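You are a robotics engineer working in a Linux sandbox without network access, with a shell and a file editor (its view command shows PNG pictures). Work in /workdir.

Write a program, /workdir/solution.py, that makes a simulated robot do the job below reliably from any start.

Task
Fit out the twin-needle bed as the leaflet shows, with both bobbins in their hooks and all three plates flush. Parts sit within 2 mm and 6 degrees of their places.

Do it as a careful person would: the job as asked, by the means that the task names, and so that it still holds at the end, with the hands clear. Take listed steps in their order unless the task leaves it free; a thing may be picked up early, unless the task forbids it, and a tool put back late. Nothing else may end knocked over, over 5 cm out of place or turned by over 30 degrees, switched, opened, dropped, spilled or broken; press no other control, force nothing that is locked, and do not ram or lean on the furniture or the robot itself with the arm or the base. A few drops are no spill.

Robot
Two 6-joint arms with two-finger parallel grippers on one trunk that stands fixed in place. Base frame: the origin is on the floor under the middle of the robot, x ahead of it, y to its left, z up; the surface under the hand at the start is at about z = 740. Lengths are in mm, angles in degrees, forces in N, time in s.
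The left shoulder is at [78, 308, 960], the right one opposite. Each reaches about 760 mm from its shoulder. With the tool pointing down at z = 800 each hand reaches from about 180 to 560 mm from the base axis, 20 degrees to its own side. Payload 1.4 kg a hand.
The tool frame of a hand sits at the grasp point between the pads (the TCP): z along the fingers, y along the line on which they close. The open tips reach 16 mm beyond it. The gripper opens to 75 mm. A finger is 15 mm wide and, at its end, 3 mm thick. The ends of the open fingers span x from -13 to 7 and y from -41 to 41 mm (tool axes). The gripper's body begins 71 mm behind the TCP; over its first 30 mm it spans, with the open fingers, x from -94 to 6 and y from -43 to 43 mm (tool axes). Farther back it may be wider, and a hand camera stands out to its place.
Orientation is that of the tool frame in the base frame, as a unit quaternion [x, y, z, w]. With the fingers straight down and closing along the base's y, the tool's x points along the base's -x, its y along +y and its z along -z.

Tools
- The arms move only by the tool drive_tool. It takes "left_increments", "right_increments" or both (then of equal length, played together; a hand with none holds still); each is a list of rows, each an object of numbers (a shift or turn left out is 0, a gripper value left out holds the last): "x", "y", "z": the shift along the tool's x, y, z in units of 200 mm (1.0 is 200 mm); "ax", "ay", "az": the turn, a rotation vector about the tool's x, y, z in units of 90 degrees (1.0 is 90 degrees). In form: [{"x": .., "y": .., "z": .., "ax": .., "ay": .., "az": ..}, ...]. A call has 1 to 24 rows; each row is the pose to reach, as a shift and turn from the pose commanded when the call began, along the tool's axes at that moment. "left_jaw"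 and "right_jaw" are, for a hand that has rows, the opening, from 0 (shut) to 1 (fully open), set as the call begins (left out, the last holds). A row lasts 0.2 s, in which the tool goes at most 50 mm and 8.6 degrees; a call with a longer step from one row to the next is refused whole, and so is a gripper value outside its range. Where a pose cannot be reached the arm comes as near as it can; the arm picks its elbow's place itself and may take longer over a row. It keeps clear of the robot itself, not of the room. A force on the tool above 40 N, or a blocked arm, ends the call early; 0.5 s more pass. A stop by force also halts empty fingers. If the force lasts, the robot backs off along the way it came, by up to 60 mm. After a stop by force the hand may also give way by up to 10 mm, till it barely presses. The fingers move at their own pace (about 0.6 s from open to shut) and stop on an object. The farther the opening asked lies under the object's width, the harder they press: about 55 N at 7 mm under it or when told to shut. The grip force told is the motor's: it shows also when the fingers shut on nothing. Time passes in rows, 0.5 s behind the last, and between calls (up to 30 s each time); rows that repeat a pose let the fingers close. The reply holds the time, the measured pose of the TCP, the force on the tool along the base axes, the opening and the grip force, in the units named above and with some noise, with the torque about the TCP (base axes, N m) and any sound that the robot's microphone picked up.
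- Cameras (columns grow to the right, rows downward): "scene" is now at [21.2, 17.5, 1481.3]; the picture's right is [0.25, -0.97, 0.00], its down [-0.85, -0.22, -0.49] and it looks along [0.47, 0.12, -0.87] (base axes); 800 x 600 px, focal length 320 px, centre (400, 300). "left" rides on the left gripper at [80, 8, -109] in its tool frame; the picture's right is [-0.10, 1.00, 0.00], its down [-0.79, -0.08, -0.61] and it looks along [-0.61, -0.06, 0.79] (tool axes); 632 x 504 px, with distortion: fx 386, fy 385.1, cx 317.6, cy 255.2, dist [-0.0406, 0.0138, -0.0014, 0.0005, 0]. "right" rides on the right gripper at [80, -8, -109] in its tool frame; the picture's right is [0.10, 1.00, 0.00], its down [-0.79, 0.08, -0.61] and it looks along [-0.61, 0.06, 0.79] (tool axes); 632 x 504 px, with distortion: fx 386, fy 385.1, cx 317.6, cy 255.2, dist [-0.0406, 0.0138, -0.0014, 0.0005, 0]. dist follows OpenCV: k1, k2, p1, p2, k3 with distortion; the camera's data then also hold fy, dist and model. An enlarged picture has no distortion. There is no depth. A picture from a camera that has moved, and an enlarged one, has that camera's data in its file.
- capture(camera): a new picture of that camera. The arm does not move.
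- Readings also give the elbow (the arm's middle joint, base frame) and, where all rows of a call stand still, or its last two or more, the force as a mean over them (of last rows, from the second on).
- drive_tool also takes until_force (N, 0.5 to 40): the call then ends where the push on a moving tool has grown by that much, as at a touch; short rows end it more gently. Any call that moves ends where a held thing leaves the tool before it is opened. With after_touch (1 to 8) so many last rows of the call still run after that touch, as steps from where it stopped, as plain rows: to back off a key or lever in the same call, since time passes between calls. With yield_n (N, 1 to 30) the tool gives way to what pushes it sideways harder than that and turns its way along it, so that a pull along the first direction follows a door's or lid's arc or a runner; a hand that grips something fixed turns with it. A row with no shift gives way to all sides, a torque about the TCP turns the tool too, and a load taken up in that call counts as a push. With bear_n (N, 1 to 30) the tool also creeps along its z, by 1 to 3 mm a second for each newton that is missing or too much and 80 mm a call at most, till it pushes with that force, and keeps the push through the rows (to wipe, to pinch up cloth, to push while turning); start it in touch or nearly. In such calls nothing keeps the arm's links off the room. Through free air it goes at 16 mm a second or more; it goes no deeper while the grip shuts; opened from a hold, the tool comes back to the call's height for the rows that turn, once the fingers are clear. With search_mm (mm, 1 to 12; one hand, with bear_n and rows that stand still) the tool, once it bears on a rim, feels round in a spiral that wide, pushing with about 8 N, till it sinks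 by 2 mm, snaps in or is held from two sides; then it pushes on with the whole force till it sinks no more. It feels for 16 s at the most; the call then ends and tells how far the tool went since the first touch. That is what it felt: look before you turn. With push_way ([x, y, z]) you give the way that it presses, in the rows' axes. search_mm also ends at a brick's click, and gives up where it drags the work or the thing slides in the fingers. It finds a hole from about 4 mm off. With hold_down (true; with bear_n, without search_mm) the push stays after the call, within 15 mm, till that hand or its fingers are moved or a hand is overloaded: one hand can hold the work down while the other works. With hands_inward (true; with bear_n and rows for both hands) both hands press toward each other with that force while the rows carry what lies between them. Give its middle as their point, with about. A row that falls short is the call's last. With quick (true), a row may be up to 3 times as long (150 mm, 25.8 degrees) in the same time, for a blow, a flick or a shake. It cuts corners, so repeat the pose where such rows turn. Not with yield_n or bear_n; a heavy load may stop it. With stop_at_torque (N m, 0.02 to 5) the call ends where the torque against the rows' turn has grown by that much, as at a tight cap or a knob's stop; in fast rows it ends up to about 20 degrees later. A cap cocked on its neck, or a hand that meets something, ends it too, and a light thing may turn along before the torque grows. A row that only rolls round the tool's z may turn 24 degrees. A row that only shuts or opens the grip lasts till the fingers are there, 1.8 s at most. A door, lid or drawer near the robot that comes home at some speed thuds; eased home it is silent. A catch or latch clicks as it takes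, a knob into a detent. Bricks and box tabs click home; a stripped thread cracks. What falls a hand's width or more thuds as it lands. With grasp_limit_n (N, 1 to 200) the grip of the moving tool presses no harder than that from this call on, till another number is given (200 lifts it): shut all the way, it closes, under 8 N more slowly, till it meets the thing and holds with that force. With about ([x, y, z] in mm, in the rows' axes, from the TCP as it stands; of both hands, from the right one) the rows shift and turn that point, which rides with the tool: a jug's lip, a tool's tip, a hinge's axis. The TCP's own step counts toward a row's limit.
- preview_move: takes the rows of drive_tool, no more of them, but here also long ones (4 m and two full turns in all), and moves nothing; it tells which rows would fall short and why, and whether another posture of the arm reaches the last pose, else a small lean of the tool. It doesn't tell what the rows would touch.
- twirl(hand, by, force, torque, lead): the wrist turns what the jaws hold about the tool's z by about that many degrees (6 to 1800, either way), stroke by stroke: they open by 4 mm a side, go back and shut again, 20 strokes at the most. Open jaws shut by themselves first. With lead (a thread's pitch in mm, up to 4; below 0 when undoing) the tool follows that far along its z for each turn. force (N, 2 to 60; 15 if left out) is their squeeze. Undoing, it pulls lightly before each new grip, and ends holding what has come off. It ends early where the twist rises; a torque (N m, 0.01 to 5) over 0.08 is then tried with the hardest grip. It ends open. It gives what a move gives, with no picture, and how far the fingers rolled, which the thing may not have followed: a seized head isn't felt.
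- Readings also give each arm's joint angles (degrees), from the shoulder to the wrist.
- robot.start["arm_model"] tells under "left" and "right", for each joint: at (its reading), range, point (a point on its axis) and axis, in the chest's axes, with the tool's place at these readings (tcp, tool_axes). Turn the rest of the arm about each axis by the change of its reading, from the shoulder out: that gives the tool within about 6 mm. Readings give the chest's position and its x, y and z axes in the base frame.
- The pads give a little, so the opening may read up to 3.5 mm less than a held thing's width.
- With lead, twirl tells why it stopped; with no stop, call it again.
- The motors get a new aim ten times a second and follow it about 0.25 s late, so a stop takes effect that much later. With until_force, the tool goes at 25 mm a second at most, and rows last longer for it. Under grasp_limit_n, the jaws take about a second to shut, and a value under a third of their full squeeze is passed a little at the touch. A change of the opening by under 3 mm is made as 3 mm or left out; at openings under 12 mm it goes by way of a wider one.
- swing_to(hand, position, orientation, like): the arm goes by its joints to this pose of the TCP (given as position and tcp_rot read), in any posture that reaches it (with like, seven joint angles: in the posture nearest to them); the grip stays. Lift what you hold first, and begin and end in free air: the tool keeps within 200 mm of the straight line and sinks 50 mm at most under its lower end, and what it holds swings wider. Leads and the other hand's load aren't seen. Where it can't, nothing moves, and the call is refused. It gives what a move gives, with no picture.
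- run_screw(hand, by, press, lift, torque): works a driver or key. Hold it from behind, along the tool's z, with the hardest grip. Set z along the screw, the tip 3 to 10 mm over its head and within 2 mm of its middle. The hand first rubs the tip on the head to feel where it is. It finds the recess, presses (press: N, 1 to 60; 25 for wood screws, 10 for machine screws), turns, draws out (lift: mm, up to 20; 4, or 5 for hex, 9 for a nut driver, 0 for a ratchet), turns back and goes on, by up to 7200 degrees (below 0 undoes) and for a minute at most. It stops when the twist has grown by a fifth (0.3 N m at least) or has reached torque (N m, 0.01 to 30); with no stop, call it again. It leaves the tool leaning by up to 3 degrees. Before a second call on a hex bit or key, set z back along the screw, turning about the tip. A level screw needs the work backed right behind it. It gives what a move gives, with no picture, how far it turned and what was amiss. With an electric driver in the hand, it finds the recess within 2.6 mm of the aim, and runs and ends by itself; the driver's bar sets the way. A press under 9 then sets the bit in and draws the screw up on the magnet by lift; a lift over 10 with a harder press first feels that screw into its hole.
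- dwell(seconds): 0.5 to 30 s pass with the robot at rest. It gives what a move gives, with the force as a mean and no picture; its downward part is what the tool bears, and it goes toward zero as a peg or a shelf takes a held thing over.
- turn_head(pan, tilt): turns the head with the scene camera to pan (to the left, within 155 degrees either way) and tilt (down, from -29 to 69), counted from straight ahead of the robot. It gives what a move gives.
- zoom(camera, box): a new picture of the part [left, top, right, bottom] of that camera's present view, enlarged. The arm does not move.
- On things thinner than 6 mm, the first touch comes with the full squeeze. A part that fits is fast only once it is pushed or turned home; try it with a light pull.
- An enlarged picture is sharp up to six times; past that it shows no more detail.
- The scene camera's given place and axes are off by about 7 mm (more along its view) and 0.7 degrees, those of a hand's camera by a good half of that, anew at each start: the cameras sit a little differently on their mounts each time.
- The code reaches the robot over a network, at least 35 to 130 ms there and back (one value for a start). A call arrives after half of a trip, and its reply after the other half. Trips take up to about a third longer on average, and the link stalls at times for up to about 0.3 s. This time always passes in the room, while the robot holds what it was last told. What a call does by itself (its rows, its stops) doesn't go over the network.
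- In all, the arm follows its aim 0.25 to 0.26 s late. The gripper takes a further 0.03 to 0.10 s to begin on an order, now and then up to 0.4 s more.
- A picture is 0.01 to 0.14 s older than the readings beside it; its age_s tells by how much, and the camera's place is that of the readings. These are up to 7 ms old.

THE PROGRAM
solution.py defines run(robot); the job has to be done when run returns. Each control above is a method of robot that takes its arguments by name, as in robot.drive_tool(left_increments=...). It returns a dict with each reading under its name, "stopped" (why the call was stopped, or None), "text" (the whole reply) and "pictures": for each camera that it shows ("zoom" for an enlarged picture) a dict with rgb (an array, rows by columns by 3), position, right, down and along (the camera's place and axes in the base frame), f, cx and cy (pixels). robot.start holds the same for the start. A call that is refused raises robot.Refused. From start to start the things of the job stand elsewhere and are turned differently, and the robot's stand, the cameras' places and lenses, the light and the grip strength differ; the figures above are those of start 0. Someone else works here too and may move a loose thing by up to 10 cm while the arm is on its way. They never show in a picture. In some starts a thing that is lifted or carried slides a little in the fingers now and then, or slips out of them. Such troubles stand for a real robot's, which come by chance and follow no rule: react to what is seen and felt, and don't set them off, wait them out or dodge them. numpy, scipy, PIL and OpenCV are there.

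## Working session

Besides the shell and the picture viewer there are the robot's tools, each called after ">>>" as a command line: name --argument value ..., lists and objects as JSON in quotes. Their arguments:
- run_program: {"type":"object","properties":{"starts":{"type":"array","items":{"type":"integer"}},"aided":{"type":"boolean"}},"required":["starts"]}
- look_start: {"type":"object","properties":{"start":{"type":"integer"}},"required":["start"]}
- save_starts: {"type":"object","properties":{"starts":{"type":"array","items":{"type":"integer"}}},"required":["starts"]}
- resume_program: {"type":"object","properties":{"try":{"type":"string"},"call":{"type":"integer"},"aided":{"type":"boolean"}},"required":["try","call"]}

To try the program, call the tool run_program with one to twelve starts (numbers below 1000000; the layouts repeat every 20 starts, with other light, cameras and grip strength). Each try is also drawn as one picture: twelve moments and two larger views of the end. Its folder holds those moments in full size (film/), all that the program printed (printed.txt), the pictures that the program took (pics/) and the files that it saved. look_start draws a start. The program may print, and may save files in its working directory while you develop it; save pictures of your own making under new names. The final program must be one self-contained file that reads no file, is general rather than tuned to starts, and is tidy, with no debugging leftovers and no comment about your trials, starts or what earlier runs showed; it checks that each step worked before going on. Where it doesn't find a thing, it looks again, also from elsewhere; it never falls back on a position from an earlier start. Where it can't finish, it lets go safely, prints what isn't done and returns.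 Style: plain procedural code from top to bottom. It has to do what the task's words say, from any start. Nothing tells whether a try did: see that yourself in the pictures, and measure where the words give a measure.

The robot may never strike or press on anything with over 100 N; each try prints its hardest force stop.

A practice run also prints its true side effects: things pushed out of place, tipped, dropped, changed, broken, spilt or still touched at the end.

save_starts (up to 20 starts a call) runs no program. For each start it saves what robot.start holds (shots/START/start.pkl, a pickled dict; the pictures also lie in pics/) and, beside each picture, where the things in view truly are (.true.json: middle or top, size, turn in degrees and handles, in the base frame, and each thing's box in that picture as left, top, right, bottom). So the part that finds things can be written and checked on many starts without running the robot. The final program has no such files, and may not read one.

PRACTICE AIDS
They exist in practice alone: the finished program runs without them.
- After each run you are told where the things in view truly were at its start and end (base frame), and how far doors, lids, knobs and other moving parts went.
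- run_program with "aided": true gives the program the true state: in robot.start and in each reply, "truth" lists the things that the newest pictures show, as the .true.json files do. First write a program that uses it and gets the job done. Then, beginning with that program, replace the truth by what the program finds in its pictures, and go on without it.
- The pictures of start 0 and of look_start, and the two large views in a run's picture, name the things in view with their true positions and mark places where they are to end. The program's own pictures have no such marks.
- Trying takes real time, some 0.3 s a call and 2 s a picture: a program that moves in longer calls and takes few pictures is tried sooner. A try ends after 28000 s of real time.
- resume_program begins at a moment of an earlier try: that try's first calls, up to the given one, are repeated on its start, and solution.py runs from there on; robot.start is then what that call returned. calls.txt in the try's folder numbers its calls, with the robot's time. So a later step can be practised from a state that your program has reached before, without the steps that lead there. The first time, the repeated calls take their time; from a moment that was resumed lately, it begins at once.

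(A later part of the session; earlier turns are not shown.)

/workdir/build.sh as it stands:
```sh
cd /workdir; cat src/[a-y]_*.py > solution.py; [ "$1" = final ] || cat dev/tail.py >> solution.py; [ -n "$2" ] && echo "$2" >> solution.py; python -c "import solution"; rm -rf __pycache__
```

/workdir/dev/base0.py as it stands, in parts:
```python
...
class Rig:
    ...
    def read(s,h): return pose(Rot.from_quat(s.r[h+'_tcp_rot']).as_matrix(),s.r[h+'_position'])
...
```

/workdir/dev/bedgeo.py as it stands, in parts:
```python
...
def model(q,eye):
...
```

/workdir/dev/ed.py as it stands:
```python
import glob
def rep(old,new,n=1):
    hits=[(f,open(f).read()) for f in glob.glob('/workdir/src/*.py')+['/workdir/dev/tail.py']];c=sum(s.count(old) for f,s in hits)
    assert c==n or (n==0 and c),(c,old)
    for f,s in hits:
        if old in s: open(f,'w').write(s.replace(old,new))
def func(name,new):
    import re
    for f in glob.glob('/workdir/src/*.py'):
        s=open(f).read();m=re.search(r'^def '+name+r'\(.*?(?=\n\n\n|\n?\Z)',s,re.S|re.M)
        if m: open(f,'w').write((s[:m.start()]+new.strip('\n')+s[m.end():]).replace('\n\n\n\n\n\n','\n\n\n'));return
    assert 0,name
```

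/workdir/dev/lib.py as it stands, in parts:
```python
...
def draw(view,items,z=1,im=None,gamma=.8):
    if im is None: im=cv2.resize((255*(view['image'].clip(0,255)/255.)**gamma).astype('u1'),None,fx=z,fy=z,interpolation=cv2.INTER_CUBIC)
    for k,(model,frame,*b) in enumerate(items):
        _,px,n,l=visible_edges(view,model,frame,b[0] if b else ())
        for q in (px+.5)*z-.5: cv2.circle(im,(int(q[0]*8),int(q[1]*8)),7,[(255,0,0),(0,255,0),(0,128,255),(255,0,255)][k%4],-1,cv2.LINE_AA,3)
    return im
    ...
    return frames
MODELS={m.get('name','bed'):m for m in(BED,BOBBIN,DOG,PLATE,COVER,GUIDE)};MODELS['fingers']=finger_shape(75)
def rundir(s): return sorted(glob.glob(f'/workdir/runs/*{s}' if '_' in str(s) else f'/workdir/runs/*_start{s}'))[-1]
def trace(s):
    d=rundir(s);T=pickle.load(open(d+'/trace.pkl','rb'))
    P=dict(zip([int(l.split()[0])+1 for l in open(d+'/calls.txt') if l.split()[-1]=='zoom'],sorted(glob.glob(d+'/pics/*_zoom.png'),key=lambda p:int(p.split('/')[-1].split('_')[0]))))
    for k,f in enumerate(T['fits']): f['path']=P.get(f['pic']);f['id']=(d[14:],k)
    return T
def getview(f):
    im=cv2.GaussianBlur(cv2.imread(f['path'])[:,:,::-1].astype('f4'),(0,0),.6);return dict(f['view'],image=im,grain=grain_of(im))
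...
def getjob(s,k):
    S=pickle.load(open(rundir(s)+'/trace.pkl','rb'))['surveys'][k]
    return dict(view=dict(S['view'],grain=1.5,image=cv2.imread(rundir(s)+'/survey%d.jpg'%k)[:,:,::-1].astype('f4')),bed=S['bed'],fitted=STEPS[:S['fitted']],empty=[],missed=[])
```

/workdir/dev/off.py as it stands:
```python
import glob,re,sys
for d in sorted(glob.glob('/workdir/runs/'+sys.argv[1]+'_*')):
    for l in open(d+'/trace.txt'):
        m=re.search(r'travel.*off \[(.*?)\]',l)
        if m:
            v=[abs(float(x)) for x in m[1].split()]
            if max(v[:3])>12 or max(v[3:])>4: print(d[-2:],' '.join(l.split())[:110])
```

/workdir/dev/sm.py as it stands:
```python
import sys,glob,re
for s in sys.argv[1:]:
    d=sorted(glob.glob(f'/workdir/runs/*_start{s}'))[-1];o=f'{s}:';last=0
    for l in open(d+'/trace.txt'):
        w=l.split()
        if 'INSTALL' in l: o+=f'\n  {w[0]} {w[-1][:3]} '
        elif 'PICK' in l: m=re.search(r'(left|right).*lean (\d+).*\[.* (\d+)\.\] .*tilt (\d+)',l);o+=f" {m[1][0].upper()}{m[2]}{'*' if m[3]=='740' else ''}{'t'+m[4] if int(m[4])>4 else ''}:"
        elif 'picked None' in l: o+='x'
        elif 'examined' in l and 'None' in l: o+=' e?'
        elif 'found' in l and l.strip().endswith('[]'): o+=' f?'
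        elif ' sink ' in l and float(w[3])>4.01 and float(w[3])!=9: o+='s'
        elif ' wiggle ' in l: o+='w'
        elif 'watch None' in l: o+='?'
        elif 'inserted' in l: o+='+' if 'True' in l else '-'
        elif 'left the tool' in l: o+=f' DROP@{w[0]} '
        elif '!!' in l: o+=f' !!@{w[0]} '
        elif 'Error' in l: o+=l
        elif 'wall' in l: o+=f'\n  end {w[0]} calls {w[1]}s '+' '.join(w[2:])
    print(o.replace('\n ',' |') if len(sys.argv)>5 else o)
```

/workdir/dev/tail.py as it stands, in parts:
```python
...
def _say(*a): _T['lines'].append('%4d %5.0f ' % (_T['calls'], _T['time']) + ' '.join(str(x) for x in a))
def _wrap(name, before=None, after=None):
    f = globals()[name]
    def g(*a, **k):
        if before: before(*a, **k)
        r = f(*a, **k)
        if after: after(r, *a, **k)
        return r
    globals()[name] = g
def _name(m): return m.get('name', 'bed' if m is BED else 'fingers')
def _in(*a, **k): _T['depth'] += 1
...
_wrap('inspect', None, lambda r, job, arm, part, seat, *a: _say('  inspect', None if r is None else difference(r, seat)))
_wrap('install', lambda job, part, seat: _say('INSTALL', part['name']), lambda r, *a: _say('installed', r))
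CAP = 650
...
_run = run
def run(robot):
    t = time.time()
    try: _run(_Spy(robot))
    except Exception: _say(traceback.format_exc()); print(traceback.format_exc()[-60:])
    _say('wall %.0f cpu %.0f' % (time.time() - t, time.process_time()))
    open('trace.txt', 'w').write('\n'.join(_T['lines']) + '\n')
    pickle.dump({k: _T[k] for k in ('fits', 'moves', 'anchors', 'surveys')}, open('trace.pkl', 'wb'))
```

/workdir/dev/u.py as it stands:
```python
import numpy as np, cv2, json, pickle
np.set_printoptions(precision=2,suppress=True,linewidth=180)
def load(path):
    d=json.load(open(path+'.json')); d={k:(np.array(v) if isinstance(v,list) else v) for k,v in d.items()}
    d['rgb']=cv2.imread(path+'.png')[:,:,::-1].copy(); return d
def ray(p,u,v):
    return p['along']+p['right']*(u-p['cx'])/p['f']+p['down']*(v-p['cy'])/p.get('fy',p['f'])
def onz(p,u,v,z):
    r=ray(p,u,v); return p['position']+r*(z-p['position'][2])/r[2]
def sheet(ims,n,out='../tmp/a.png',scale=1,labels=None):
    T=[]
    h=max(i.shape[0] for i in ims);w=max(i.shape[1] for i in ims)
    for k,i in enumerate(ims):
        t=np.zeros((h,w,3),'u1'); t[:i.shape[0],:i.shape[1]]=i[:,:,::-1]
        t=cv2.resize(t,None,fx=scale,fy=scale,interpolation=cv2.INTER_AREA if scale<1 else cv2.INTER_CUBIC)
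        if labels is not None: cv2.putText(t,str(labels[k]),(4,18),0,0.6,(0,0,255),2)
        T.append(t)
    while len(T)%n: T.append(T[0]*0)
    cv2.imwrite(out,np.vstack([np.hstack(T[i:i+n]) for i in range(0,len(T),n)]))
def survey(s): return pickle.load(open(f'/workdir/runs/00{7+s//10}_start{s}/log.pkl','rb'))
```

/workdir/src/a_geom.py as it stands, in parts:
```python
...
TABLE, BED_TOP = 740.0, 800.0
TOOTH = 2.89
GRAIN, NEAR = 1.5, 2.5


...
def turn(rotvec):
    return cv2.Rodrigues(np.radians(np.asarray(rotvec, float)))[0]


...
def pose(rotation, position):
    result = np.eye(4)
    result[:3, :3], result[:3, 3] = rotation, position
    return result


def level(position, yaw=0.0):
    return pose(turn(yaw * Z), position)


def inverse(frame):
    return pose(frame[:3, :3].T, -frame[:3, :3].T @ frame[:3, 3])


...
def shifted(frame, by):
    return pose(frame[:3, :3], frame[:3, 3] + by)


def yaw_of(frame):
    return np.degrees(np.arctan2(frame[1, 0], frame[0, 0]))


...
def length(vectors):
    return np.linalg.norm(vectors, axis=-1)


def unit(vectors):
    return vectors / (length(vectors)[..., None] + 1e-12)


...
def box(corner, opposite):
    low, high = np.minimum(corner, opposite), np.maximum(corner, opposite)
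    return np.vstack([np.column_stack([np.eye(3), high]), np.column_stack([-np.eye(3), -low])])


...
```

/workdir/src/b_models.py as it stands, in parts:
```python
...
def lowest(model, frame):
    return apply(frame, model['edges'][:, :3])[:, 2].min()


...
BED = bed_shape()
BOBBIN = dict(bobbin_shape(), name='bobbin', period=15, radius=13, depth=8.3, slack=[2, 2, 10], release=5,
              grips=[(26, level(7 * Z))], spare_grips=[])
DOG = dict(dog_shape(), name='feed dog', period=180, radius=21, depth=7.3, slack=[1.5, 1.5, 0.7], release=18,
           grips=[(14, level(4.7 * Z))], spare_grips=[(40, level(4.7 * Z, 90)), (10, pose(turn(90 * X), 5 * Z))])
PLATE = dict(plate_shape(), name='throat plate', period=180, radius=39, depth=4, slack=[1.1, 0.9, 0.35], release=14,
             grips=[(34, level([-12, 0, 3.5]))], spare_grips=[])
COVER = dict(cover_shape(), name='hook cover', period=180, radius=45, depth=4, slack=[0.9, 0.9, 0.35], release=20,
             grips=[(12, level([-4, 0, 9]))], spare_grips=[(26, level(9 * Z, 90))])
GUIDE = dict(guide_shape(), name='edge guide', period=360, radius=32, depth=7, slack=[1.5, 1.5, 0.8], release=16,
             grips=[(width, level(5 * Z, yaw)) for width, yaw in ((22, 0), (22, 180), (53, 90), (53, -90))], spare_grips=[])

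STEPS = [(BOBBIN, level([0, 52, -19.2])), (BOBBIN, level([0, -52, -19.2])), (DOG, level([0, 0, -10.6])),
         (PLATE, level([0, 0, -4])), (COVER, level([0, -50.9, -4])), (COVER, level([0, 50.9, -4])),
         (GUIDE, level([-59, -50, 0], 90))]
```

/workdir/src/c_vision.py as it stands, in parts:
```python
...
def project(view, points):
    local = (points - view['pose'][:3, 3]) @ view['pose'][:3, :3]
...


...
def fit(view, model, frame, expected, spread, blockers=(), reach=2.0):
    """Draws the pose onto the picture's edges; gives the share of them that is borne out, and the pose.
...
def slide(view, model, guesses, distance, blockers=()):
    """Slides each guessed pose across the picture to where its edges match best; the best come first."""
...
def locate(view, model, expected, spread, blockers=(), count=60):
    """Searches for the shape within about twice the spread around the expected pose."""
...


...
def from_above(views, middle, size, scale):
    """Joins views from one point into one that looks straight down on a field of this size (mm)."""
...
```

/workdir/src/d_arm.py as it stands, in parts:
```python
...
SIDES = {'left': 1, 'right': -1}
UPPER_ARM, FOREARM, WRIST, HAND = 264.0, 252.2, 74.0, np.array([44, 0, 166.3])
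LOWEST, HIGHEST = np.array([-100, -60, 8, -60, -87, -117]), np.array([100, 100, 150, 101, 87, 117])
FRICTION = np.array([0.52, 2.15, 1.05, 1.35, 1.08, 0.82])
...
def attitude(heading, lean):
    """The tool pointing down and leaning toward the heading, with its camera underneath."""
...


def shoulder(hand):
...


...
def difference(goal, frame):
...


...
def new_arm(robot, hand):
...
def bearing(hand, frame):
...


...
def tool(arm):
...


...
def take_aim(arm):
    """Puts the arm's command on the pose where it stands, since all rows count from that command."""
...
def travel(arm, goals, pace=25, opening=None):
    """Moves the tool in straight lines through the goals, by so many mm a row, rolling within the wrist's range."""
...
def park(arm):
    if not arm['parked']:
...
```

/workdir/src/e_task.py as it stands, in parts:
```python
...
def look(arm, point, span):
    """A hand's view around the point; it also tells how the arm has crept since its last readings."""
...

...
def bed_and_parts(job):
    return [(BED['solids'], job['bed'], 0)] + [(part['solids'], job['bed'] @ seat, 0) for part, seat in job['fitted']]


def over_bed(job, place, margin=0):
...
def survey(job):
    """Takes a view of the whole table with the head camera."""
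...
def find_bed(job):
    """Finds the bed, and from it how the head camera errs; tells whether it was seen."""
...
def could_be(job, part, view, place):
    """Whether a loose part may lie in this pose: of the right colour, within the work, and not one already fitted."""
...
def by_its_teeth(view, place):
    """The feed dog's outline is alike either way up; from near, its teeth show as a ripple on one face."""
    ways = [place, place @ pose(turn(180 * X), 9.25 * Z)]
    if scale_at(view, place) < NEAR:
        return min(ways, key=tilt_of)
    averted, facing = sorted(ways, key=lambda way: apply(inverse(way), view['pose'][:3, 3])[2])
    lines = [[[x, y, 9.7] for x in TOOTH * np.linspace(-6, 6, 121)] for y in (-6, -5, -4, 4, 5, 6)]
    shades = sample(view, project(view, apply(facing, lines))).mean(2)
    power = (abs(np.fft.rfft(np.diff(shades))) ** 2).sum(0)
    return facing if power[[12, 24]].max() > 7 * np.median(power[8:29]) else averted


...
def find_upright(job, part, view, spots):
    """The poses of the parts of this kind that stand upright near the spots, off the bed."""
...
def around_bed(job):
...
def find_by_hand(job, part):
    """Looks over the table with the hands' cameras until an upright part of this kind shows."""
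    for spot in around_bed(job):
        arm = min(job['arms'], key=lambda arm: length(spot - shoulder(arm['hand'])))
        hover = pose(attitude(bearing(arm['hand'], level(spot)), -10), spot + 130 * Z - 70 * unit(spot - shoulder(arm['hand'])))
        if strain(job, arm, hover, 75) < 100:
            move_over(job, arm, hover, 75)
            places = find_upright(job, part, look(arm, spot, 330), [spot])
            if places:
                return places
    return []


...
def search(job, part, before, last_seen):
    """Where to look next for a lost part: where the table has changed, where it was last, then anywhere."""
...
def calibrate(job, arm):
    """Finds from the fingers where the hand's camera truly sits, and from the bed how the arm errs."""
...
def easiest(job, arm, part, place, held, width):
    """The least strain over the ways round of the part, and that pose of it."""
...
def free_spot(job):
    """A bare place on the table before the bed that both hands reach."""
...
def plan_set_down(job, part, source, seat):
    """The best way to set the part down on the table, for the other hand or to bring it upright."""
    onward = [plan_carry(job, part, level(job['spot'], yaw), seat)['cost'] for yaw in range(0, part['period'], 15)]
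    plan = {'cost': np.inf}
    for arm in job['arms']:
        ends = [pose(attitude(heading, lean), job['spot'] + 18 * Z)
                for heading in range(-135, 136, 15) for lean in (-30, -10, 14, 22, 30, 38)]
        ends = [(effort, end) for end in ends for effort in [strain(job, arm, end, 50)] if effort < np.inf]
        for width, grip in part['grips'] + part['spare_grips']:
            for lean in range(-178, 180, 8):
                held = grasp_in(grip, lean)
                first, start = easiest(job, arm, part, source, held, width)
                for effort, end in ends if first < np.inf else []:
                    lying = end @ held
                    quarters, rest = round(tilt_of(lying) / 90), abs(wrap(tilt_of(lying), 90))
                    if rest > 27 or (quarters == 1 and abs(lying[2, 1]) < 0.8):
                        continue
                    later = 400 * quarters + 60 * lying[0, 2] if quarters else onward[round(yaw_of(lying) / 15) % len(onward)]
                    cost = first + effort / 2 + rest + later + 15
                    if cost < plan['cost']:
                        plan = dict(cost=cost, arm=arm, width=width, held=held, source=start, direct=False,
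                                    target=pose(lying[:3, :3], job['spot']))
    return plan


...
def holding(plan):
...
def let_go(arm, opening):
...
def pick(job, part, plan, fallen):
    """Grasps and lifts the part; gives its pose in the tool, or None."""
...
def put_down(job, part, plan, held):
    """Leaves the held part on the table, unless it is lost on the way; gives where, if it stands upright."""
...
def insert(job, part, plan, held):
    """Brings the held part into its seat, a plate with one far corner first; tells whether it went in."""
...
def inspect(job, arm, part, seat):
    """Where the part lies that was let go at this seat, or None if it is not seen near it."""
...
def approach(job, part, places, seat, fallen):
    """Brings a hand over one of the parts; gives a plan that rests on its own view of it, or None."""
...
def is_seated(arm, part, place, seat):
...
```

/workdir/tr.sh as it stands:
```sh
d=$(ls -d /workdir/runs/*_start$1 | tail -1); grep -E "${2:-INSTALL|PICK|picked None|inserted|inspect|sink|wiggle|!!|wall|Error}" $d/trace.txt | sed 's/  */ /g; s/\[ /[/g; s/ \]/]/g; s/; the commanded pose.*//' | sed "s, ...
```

```bash
cd /workdir/dev; cat > t41.py <<'E'
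from lib import *
for d in sorted(glob.glob('../runs/01[789]_*')+glob.glob('../runs/021*')):
    s=d.split('/')[-1];S=trace(s)['surveys'];K=[i for i,x in enumerate(S) if x['fitted']==6]
    if not K: continue
    j=getjob(s,K[0]);v=j['view'];bed=fit(v,BED,j['bed'],j['bed'],[2,2,2,.3,.3,.3],bed_and_parts(j)[1:])[1];o=[]
    for part,seat in STEPS[3:6]:
        E=bed@seat;bl=[(BED['solids'],bed,0)];t=[.5,.5,.3,.3,.3,1]
        W=E@pose(turn([0,-3.4,0]),[3,0,2]);fr=locate(v,part,E,[3,3,1,1,1,3],bl)
        o.append('%.2f/%.2f/%.2f %.1f'%(fit(v,part,E,E,t,bl)[0],fit(v,part,W,W,t,bl)[0],fr[0],length(difference(fr[1],E)[:2])))
    print(s[-2:],difference(bed,j['bed'])[:3],*o,sep='  ')
E
python t41.py
```

```text
21  [-0.12 -0.07  0.26]  0.83/0.62/0.85 0.3  0.77/0.57/0.81 1.3  0.76/0.58/0.76 0.8
28  [-0.18 -0.06  0.39]  0.76/0.64/0.77 0.5  0.75/0.56/0.77 0.9  0.66/0.44/0.67 1.0
29  [-0.08 -0.01  0.25]  0.82/0.64/0.83 0.6  0.72/0.56/0.75 1.1  0.69/0.52/0.70 1.0
30  [-0.15 -0.05  0.3 ]  0.81/0.68/0.83 0.4  0.79/0.54/0.81 0.9  0.74/0.44/0.75 1.0
31  [ 0.01 -0.05  0.09]  0.62/0.53/0.65 0.4  0.79/0.58/0.79 0.7  0.68/0.49/0.69 0.5
33  [-0.1  -0.06  0.25]  0.78/0.64/0.79 0.2  0.77/0.57/0.79 0.9  0.73/0.53/0.73 0.9
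34  [-0.13 -0.1   0.28]  0.70/0.61/0.73 0.7  0.75/0.54/0.78 0.8  0.69/0.52/0.70 0.8
35  [-0.05 -0.04  0.19]  0.77/0.62/0.79 0.3  0.77/0.57/0.79 1.2  0.72/0.52/0.73 0.8
36  [-0.05 -0.08  0.18]  0.74/0.63/0.76 0.4  0.77/0.56/0.81 0.9  0.71/0.51/0.71 0.8
37  [-0.09 -0.05  0.25]  0.86/0.70/0.87 0.3  0.80/0.55/0.82 1.6  0.77/0.56/0.78 0.8
39  [-0.03 -0.    0.16]  0.81/0.66/0.82 0.4  0.81/0.61/0.82 0.7  0.80/0.63/0.81 0.7
40  [-0.08 -0.01  0.18]  0.65/0.55/0.67 0.5  0.58/0.44/0.64 0.6  0.66/0.52/0.70 1.3
41  [-0.14 -0.08  0.29]  0.83/0.69/0.84 0.3  0.80/0.57/0.83 1.1  0.74/0.58/0.75 0.9
42  [-0.08 -0.08  0.2 ]  0.84/0.69/0.85 0.2  0.79/0.48/0.82 1.4  0.76/0.47/0.77 0.9
52  [ 0.01 -0.01  0.15]  0.72/0.66/0.77 0.4  0.79/0.60/0.80 0.7  0.78/0.58/0.79 0.8
43  [ 0.04  0.01 -0.  ]  0.85/0.69/0.85 0.4  0.78/0.54/0.79 1.1  0.75/0.56/0.75 1.1
51  [-0.14 -0.09  0.3 ]  0.59/0.50/0.62 0.6  0.73/0.53/0.74 0.4  0.63/0.45/0.63 0.4
```

```bash
cd /workdir/dev; python - <<'E'
from ed import *
func('install','''
def install(job, part, seat, again=False):
    """Fetches a part of this kind, or takes up again the one at the seat, and fits it; tells whether it sits."""
    survey(job)
    job.update(spot=free_spot(job), empty=[], missed=[])
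    before, last_seen, fallen = job['view'], [], again
    places = [seat] if again else find_upright(job, part, before, around_bed(job))
    for _ in range(14):
        if not places:
            places, fallen = search(job, part, before, last_seen), True
        plan = approach(job, part, places, seat, fallen) if places else None
        if plan is None:
            if not places:
                job['empty'] = []
            places = []
            continue
        arm, place = plan['arm'], None
        if is_seated(arm, part, plan['source'], seat):
            return True
        held = pick(job, part, plan, fallen)
        if held is not None and plan['direct'] and insert(job, part, plan, held):
            let_go(arm, plan['width'] + part['release'])
            place = inspect(job, arm, part, plan['target'])
            if place is not None and is_seated(arm, part, place, seat):
                return True
        elif held is not None and holding(plan):
            place = put_down(job, part, plan, held)
        below = tool(arm) @ plan['held']
        last_seen = [level([*below[:2, 3], BED_TOP - 5 if over_bed(job, below) else TABLE + 5], yaw_of(below))]
        places = [] if place is None else [place]
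        fallen, job['empty'] = False, []
    return False


def still_home(job, part, seat):
    support, seen = locate(job['view'], part, seat, [3, 3, 1, 1, 1, 3], bed_and_parts(job)[:1])
    return support > 0.42 and length((seen - seat)[:2, 3]) < 2.5


def fit_out(job):
    """Goes through the leaflet's steps in their order, then checks that the parts on top have stayed in place."""
    for name, (part, seat) in STEPS.items():
        if not install(job, part, job['bed'] @ seat):
            return
        job['fitted'][name] = part, seat
    survey(job)
    for name, (part, seat) in STEPS.items():
        if part is not BOBBIN and part is not DOG and not still_home(job, part, job['bed'] @ seat):
            del job['fitted'][name]
            if install(job, part, job['bed'] @ seat, again=True):
                job['fitted'][name] = part, seat
''')
func('run','''
def run(robot):
    job = {'robot': robot, 'arms': [new_arm(robot, hand) for hand in SIDES], 'levelling': np.eye(4), 'fitted': {}}
    for arm in job['arms']:
        take_aim(arm)
    if find_bed(job) and all(calibrate(job, arm) for arm in job['arms']):
        fit_out(job)
    else:
        print('The bed could not be made out.')
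    for arm in job['arms']:
        park(arm)
    missing = [name for name in STEPS if name not in job['fitted']]
    print('Not fitted: ' + ', '.join(missing) if missing else 'The bed is fitted out.')
''')
rep('''STEPS = [(BOBBIN, level([0, 52, -19.2])), (BOBBIN, level([0, -52, -19.2])), (DOG, level([0, 0, -10.6])),
         (PLATE, level([0, 0, -4])), (COVER, level([0, -50.9, -4])), (COVER, level([0, 50.9, -4])),
         (GUIDE, level([-59, -50, 0], 90))]''','''# The leaflet's steps: each part with its seat in the bed.
STEPS = {'left bobbin': (BOBBIN, level([0, 52, -19.2])),
         'right bobbin': (BOBBIN, level([0, -52, -19.2])),
         'feed dog': (DOG, level([0, 0, -10.6])),
         'throat plate': (PLATE, level([0, 0, -4])),
         'right hook cover': (COVER, level([0, -50.9, -4])),
         'left hook cover': (COVER, level([0, 50.9, -4])),
         'edge guide': (GUIDE, level([-59, -50, 0], 90))}''')
for n in ('bobbin','feed dog','throat plate','hook cover','edge guide'): rep(f"name='{n}', ","")
rep("seat in job['fitted']","seat in job['fitted'].values()",2)
rep("def _name(m):","for _m, _n in zip((BOBBIN, DOG, PLATE, COVER, GUIDE), ('bobbin', 'feed dog', 'throat plate', 'hook cover', 'edge guide')): _m['name'] = _n\ndef _name(m):")
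rep("""_wrap('install', lambda job, part, seat: _say('INSTALL', part['name']), lambda r, *a: _say('installed', r))""","""_wrap('install', lambda job, part, seat, **k: _say('INSTALL', part['name']), lambda r, *a, **k: _say('installed', r))
_wrap('still_home', lambda job, *a: job['view'].update(pic=-1), lambda r, job, *a: (job['view'].pop('pic'), _say('still_home', r)))""")
s=open('lib.py').read()
s=s.replace("MODELS={m.get","for _m, _n in zip((BOBBIN, DOG, PLATE, COVER, GUIDE), ('bobbin', 'feed dog', 'throat plate', 'hook cover', 'edge guide')): _m['name'] = _n\nMODELS={m.get").replace("STEPS[:S['fitted']]","dict(list(STEPS.items())[:S['fitted']])")
open('lib.py','w').write(s)
E
cd ..; cat src/*.py | awk 'length>120'
```

```text
        solids += [box([-34.4, s * 8.9, 0.1], [34.4, s * 16.7, 3.9]), box([s * 23.5, -16.7, 0.1], [s * 34.4, 16.7, 3.9])]
    holes = [circle([s * 14, 0, height], 3.1, face, hole=True, count=16) for s in (1, -1) for height, face in ((9, Z), (0, -Z))]
             grips=[(width, level(5 * Z, yaw)) for width, yaw in ((22, 0), (22, 180), (53, 90), (53, -90))], spare_grips=[])
        slopes = np.column_stack([((project(view, points + 0.01 * m) - pixels) * normals).sum(1) * 100 for m in motions])
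    maps = np.array([cv2.dilate(strength * (bins == k), np.ones((cell + 1, cell + 1)))[::cell, ::cell] for k in range(16)])
    elbow = np.arccos(np.clip((far ** 2 + high ** 2 - UPPER_ARM ** 2 - FOREARM ** 2) / (2 * UPPER_ARM * FOREARM), -1, 1))
    for angle, axis, link in zip(joints, (Z, Y, Y, Y, -X, Z), (20 * X, UPPER_ARM * Z, FOREARM * Z, WRIST * Z, 0 * Z, HAND)):
    return [pose(turn(gap[3:] * k / count) @ start[:3, :3], start[:3, 3] + gap[:3] * k / count) for k in range(1, count + 1)]
    arm = {'robot': robot, 'hand': hand, 'friction': np.array([FRICTION, FRICTION]), 'parked': False, 'joints': np.zeros(6),
    joints = np.delete(reply[hand + '_joint angles'], 2) * [0, 1, 1, 1, side, -side] + [0, 0, -13.76, 13.76, -90 * side, 0]
    pushes = np.linspace(0, depth / rate, int(abs(depth) / 1.5) + 2) + np.sign(depth) * arm['friction'][int(depth > 0), 1]
        travel(arm, [shifted(here, max(0, 880 - here[2, 3]) * Z), pose(attitude(20 * side, 14), [310, 430 * side, 960])], 32)
    return [(BED['solids'], job['bed'], 0)] + [(part['solids'], job['bed'] @ seat, 0) for part, seat in job['fitted'].values()]
        guesses = [level([x, y, BED_TOP], yaw) for x in (450, 620) for y in (-70, 100, 270) for yaw in np.arange(-9, 10, 1.5)]
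    taken = any(other is part and length((job['bed'] @ seat - place)[:2, 3]) < 8 for other, seat in job['fitted'].values())
    guesses = [pose(turn(random.uniform(0, 360) * Z) @ turn(random.normal(size=3) * tilt) @ turn(roll * X), spot) @ level(-5 * Z)
    starts = sorted(slide(outlines, part, guesses, distance)[:1500], key=lambda start: not could_be(job, part, view, start))
    for guess in slide(view, part, [level(spot, yaw) for spot in spots for yaw in range(0, part['period'], 6)], 80)[:400]:
        hover = pose(attitude(bearing(arm['hand'], level(spot)), -10), spot + 130 * Z - 70 * unit(spot - shoulder(arm['hand'])))
        support, seen = locate(view, BED, bed, [7, 7, 7, 2, 2, 2] if afresh else [3, 3, 3, 0.7, 0.7, 0.7], blockers, 200)
                (first, start), (second, end) = (easiest(job, arm, part, place, held, width) for place in (source, seat))
                plans.append(dict(cost=first + second, arm=arm, width=width, held=held, source=start, target=end, direct=True))
                    later = 400 * quarters + 60 * lying[0, 2] if quarters else onward[round(yaw_of(lying) / 15) % len(onward)]
    return travel(arm, [shifted(frame, (frame[2, 3] - lowest(part, frame)) * Z) @ inverse(held) for frame in frames], 16)
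```

```bash
cd /workdir/dev; python - <<'E'
from ed import *
rep('''[34.4, s * 16.7, 3.9]), box([s * 23.5''','''[34.4, s * 16.7, 3.9]),
                   box([s * 23.5''')
rep('''hole=True, count=16) for s in (1, -1) for height''','''hole=True, count=16)
             for s in (1, -1) for height''')
rep('''(53, 90), (53, -90))], spare_grips=[])''','''(53, 90), (53, -90))],
             spare_grips=[])''')
rep('''        slopes = np.column_stack([((project(view, points + 0.01 * m) - pixels) * normals).sum(1) * 100 for m in motions])
''','''        moved = np.array([project(view, points + 0.01 * motion) for motion in motions])
        slopes = 100 * ((moved - pixels) * normals).sum(2).T
''')
rep('''    maps = np.array([cv2.dilate(strength * (bins == k), np.ones((cell + 1, cell + 1)))[::cell, ::cell] for k in range(16)])
''','''    patch = np.ones((cell + 1, cell + 1))
    maps = np.array([cv2.dilate(strength * (bins == k), patch)[::cell, ::cell] for k in range(16)])
''')
rep('''    elbow = np.arccos(np.clip((far ** 2 + high ** 2 - UPPER_ARM ** 2 - FOREARM ** 2) / (2 * UPPER_ARM * FOREARM), -1, 1))
''','''    stretch = (far ** 2 + high ** 2 - UPPER_ARM ** 2 - FOREARM ** 2) / (2 * UPPER_ARM * FOREARM)
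    elbow = np.arccos(np.clip(stretch, -1, 1))
''')
rep('''    for angle, axis, link in zip(joints, (Z, Y, Y, Y, -X, Z), (20 * X, UPPER_ARM * Z, FOREARM * Z, WRIST * Z, 0 * Z, HAND)):
''','''    links = 20 * X, UPPER_ARM * Z, FOREARM * Z, WRIST * Z, 0 * Z, HAND
    for angle, axis, link in zip(joints, (Z, Y, Y, Y, -X, Z), links):
''')
rep('''    return [pose(turn(gap[3:] * k / count) @ start[:3, :3], start[:3, 3] + gap[:3] * k / count) for k in range(1, count + 1)]
''','''    return [pose(turn(share * gap[3:]) @ start[:3, :3], start[:3, 3] + share * gap[:3])
            for share in np.arange(1, count + 1) / count]
''')
rep('''    arm = {'robot': robot, 'hand': hand, 'friction': np.array([FRICTION, FRICTION]), 'parked': False, 'joints': np.zeros(6),
           'error':''','''    arm = {'robot': robot, 'hand': hand, 'friction': np.array([FRICTION, FRICTION]), 'parked': False,
           'joints': np.zeros(6), 'error':''')
rep('''    joints = np.delete(reply[hand + '_joint angles'], 2) * [0, 1, 1, 1, side, -side] + [0, 0, -13.76, 13.76, -90 * side, 0]
''','''    angles = np.delete(reply[hand + '_joint angles'], 2)
    joints = angles * [0, 1, 1, 1, side, -side] + [0, 0, -CRANK, CRANK, -90 * side, 0]
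''')
rep('''LOWEST, HIGHEST = ''','''CRANK = 13.76
LOWEST, HIGHEST = ''')
rep('''    pushes = np.linspace(0, depth / rate, int(abs(depth) / 1.5) + 2) + np.sign(depth) * arm['friction'][int(depth > 0), 1]
''','''    friction = np.sign(depth) * arm['friction'][int(depth > 0), 1]
    pushes = friction + np.linspace(0, depth / rate, int(abs(depth) / 1.5) + 2)
''')
rep('''        travel(arm, [shifted(here, max(0, 880 - here[2, 3]) * Z), pose(attitude(20 * side, 14), [310, 430 * side, 960])], 32)
''','''        aside = pose(attitude(20 * side, 14), [310, 430 * side, 960])
        travel(arm, [shifted(here, max(0, BED_TOP + 80 - here[2, 3]) * Z), aside], 32)
''')
rep('''    return [(BED['solids'], job['bed'], 0)] + [(part['solids'], job['bed'] @ seat, 0) for part, seat in job['fitted'].values()]
''','''    return [(model['solids'], place, 0) for model, place in [(BED, job['bed']), *job['fitted'].values()]]
''')
rep("length((job['bed'] @ seat - place)[:2, 3])","length((seat - place)[:2, 3])")
func('fit_out','''
def fit_out(job):
    """Goes through the leaflet's steps in their order, then checks that the parts on top have stayed in place."""
    steps = [(name, part, job['bed'] @ seat) for name, (part, seat) in STEPS.items()]
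    for name, part, seat in steps:
        if not install(job, part, seat):
            return
        job['fitted'][name] = part, seat
    survey(job)
    for name, part, seat in steps:
        if part is not BOBBIN and part is not DOG and not still_home(job, part, seat):
            del job['fitted'][name]
            if install(job, part, seat, again=True):
                job['fitted'][name] = part, seat
''')
rep('''        guesses = [level([x, y, BED_TOP], yaw) for x in (450, 620)''','''        guesses = [level([x, y, BED_TOP], yaw)
                   for x in (450, 620)''')
rep('''    guesses = [pose(turn(random.uniform(0, 360) * Z) @ turn(random.normal(size=3) * tilt) @ turn(roll * X), spot) @ level(-5 * Z)
               for roll in (0, 0, 90, -90, 180) for tilt in (0, 10, 20, 30) for _ in range(120)]
    starts = sorted(slide(outlines, part, guesses, distance)[:1500], key=lambda start: not could_be(job, part, view, start))
''','''    turns = [turn(random.uniform(0, 360) * Z) @ turn(random.normal(size=3) * tilt) @ turn(roll * X)
             for roll in (0, 0, 90, -90, 180) for tilt in (0, 10, 20, 30) for _ in range(120)]
    starts = slide(outlines, part, [pose(rotation, spot) @ level(-5 * Z) for rotation in turns], distance)[:1500]
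    starts.sort(key=lambda start: not could_be(job, part, view, start))
''')
rep('''    for guess in slide(view, part, [level(spot, yaw) for spot in spots for yaw in range(0, part['period'], 6)], 80)[:400]:
''','''    guesses = [level(spot, yaw) for spot in spots for yaw in range(0, part['period'], 6)]
    for guess in slide(view, part, guesses, 80)[:400]:
''')
rep('''        hover = pose(attitude(bearing(arm['hand'], level(spot)), -10), spot + 130 * Z - 70 * unit(spot - shoulder(arm['hand'])))
''','''        hover = level(spot, bearing(arm['hand'], level(spot))) @ pose(attitude(0, -10), [-60, 0, 160])
''')
rep('''find_upright(job, part, look(arm, spot, 330), [spot])''','''find_upright(job, part, from_above([look(arm, spot, 330)], spot, [260, 260], 2), [spot])''')
rep('''        support, seen = locate(view, BED, bed, [7, 7, 7, 2, 2, 2] if afresh else [3, 3, 3, 0.7, 0.7, 0.7], blockers, 200)
''','''        spread = [7, 7, 7, 2, 2, 2] if afresh else [3, 3, 3, 0.7, 0.7, 0.7]
        support, seen = locate(view, BED, bed, spread, blockers, 200)
''')
rep('''                (first, start), (second, end) = (easiest(job, arm, part, place, held, width) for place in (source, seat))
                plans.append(dict(cost=first + second, arm=arm, width=width, held=held, source=start, target=end, direct=True))
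''','''                first, start = easiest(job, arm, part, source, held, width)
                second, end = easiest(job, arm, part, seat, held, width)
                plans.append(dict(cost=first + second, arm=arm, width=width, held=held, source=start, target=end,
                                  direct=True))
''')
rep('''                    later = 400 * quarters + 60 * lying[0, 2] if quarters else onward[round(yaw_of(lying) / 15) % len(onward)]
''','''                    later = (400 * quarters + 60 * lying[0, 2] if quarters
                             else onward[round(yaw_of(lying) / 15) % len(onward)])
''')
rep('''    return travel(arm, [shifted(frame, (frame[2, 3] - lowest(part, frame)) * Z) @ inverse(held) for frame in frames], 16)
''','''    goals = [shifted(frame, (frame[2, 3] - lowest(part, frame)) * Z) @ inverse(held) for frame in frames]
    return travel(arm, goals, 16)
''')
rep("TOOTH = 2.89\nGRAIN, NEAR = 1.5, 2.5\n","""TOOTH = 2.89  # pitch of the feed dog's teeth
GRAIN = 1.5  # steepest slope in a picture (levels per pixel) that is ever taken for noise
NEAR = 2.5  # pixels per mm from which fine edges show
""")
E
cd ..; cat src/*.py | awk 'length>120'; sh build.sh dev "CAP = 1200"
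```

```text
(no output)
```

>>> run_program --starts '[44,45]'

```text
start 44: the program ran to its end; ended at 705 s after 454 calls; force stops 0; side effects: none; picture: runs/022_start44/film.png
truly, at the start (base frame, mm): topstitch bobbin middle [542.0, -147.0, 762.0], turned -112.0 degrees; hook cover middle [363.0, 270.0, 765.0], turned 22.0 degrees; topstitch bobbin middle [597.0, -169.0, 762.0], turned -112.0 degrees; hook cover middle [456.0, 307.0, 765.0], turned 22.0 degrees; twin feed dog middle [486.0, -124.0, 762.0], turned -22.0 degrees; brass throat plate middle [279.0, 237.0, 759.0], turned 22.0 degrees; edge guide middle [426.0, -100.0, 758.0], turned -112.0 degrees; bobbin board middle [509.0, -134.0, 750.0], turned -112.0 degrees; plate board middle [372.0, 274.0, 748.0], turned -68.0 degrees; tension disc middle [550.0, -515.0, 759.0], turned -90.0 degrees
truly, at the end (base frame, mm): hook cover middle [550.0, 59.0, 804.0], turned 90.0 degrees; hook cover middle [550.0, 160.0, 804.0], turned 90.0 degrees; twin feed dog middle [550.0, 110.0, 794.0], turned 90.0 degrees; brass throat plate middle [550.0, 110.0, 798.0], turned 90.0 degrees; edge guide middle [491.0, 61.0, 809.0], turned -90.0 degrees; plate board middle [372.0, 274.0, 748.0], turned -68.0 degrees; tension disc middle [550.0, -515.0, 759.0], turned -90.0 degrees; tension disc middle [610.0, -515.0, 759.0], turned -90.0 degrees; bobbin board middle [509.0, -134.0, 750.0], turned -112.0 degrees; disc board middle [610.0, -575.0, 750.0], turned -90.0 degrees; felt washer middle [670.0, -515.0, 759.0], turned -90.0 degrees
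truly, parts that move: blue kit box lid flap turns from 90 (shut) to 0 (open) degrees: 0 at the start, 0 to 0 on the way, 0 at the end
The bed is fitted out.

start 45: the program ran to its end; ended at 665 s after 476 calls; force stops 0; side effects: none; picture: runs/022_start45/film.png
truly, at the start (base frame, mm): topstitch bobbin middle [503.0, -125.0, 762.0], turned -60.0 degrees; hook cover middle [459.0, 327.0, 765.0], turned -7.0 degrees; topstitch bobbin middle [555.0, -95.0, 762.0], turned -60.0 degrees; hook cover middle [558.0, 315.0, 765.0], turned -7.0 degrees; twin feed dog middle [451.0, -154.0, 762.0], turned 30.0 degrees; brass throat plate middle [370.0, 338.0, 759.0], turned -7.0 degrees; edge guide middle [394.0, -186.0, 758.0], turned -60.0 degrees; bobbin board middle [472.0, -142.0, 750.0], turned -60.0 degrees; plate board middle [469.0, 326.0, 748.0], turned -97.0 degrees; tension disc middle [550.0, -515.0, 759.0], turned -90.0 degrees
truly, at the end (base frame, mm): hook cover middle [550.0, 59.0, 804.0], turned -90.0 degrees; hook cover middle [550.0, 161.0, 804.0], turned -90.0 degrees; twin feed dog middle [550.0, 110.0, 794.0], turned 89.0 degrees; brass throat plate middle [550.0, 110.0, 798.0], turned -90.0 degrees; edge guide middle [491.0, 60.0, 809.0], turned -91.0 degrees; plate board middle [469.0, 326.0, 748.0], turned -97.0 degrees; tension disc middle [550.0, -515.0, 759.0], turned -90.0 degrees; tension disc middle [610.0, -515.0, 759.0], turned -90.0 degrees; disc board middle [610.0, -575.0, 750.0], turned -90.0 degrees; bobbin board middle [472.0, -142.0, 750.0], turned -60.0 degrees; felt washer middle [670.0, -515.0, 759.0], turned -90.0 degrees
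truly, parts that move: blue kit box lid flap turns from 90 (shut) to 0 (open) degrees: 0 at the start, 0 to 0 on the way, 0 at the end
The bed is fitted out.
```

```bash
cd /workdir && python dev/sm.py 44 45 | tr '\n' '|'; python dev/off.py 022 | grep -v "w 0.0"; grep -h -B1 still_home runs/022*/trace.txt | grep '#' | sed 's/  */ /g' | cut -c1-90
```

```text
44:|  23 bob  R14*: L18:s+|  97 bob  R34:s+|  154 dog  R14*: L22:s+|  222 pla  L22:sw+|  279 cov  L30:sw+|  323 cov  L18:sw+|  371 gui  L26: DROP@393 - L18:sw+|  end 454 calls 704s wall 890 cpu 101|45:|  23 bob  L38:s+|  65 bob  R38:s+|  109 dog  L34:s+|  156 pla  L18:sw+|  198 cov  L26:sw+|  246 cov  L18:sw+ L18:sw+ L18:sw+ L18:swww+|  414 gui  L34:s+|  end 476 calls 664s wall 901 cpu 93| 454 704 #128 loc throat plate pic -1 sup 0.80 [ 0.6 -0.02 -0.2 1.12 0.19 0.1 ]
 454 704 #129 loc hook cover pic -1 sup 0.79 [ 0.98 -0.07 -0.67 0.11 0.13 0.01]
 454 704 #130 loc hook cover pic -1 sup 0.73 [ 0.89 -0.24 -0.6 -0.15 0.01 0.12]
 454 704 #131 loc edge guide pic -1 sup 0.69 [-0.48 0.21 0.3 0.2 0.9 -0.58]
 476 664 #179 loc throat plate pic -1 sup 0.73 [ 0.29 -0.11 0.48 0.94 -0.34 -0.05]
 476 664 #180 loc hook cover pic -1 sup 0.68 [-0.53 -0.69 2.05 -0.01 -1.13 -0.04]
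 476 664 #181 loc hook cover pic -1 sup 0.71 [ 1.36 -0.04 -0.38 -0.22 -1.36 -0.25]
 476 664 #182 loc edge guide pic -1 sup 0.64 [-0.06 -0.32 -0.24 0.38 -0.07 -0.17]
```

```bash
cd /workdir; sh tr.sh 45 "#|inspect| out |examined" | awk '$1>=240' | grep -B3 -A1 inspect | grep -v '^--' | cut -c1-95 | head -26; cd dev; python - <<'E'
from lib import *
F=[f for f in trace(45)['fits'] if f['by']=='inspect' and f['model']=='hook cover' and f['spread'][0]==3][1:3];ims=[]
for f in F:
    v=getview(f);ims+=[draw(v,[(COVER,f['expected'],f['blockers']),(COVER,f['seen'],f['blockers'])])]
sheet(ims,2,scale=1)
E
```

```text
 245 348 #84 fit bed pic 246 sup 0.86 [-0.29 -0.35 0.3 0.12 0.03 -0.04]
 246 348 #85 loc hook cover pic 247 sup 0.55 [0.19 -0.24 0.59 0.21 -0.39 0.1]
 246 348 #86 loc hook cover pic 247 sup 0.67 [-1.9 -0.46 1.68 0.11 -0.88 0.03]
 246 348 inspect [-1.9 -0.46 1.68 0.11 -0.88 0.03]
 246 348 out 1.15
 296 424 #100 fit bed pic 297 sup 0.89 [0.05 -0.23 0.23 0.08 -0.04 -0.]
 297 424 #101 loc hook cover pic 298 sup 0.62 [0.15 -0.43 0.67 0.29 -0.51 0.16]
 297 424 #102 loc hook cover pic 298 sup 0.69 [0.94 -0.16 -0.28 0.03 -1.1 0.08]
 297 424 inspect [0.94 -0.16 -0.28 0.03 -1.1 0.08]
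 297 424 out 1.52
 325 467 #116 fit bed pic 326 sup 0.89 [0.12 -0.04 0.68 -0.01 -0.01 0.04]
 326 467 #117 loc hook cover pic 327 sup 0.61 [0.08 -0.35 0.85 -0.48 -0.4 -0.1]
 326 467 #118 loc hook cover pic 327 sup 0.68 [-2.85 0.19 3.26 -0.09 -0.52 -0.04]
 326 467 inspect [-2.85 0.19 3.26 -0.09 -0.52 -0.04]
 326 467 out inf
 357 512 #133 fit bed pic 358 sup 0.90 [-0.07 0.31 0.07 0.14 -0.02 0.07]
 358 512 #134 loc hook cover pic 359 sup 0.61 [0.06 -0.35 0.76 -0.49 -0.37 -0.1]
 358 512 #135 loc hook cover pic 359 sup 0.69 [-2.87 0.2 3.14 -0.07 -0.51 -0.04]
 358 512 inspect [-2.87 0.2 3.14 -0.07 -0.51 -0.04]
 358 512 out inf
 413 587 #156 fit bed pic 414 sup 0.90 [0.09 -0.32 0.31 0.02 -0. -0.04]
 414 587 #157 loc hook cover pic 415 sup 0.62 [0.21 -0.16 0.75 0.25 -0.52 0.14]
 414 587 #158 loc hook cover pic 415 sup 0.67 [-1.73 0.31 2.53 -0.29 -0.22 -0.01]
 414 587 inspect [0.21 -0.16 0.75 0.25 -0.52 0.14]
 414 587 out 1.41
 466 656 #176 fit bed pic 467 sup 0.71 [0.23 -0.29 0.66 0.25 -0.09 0.05]
```

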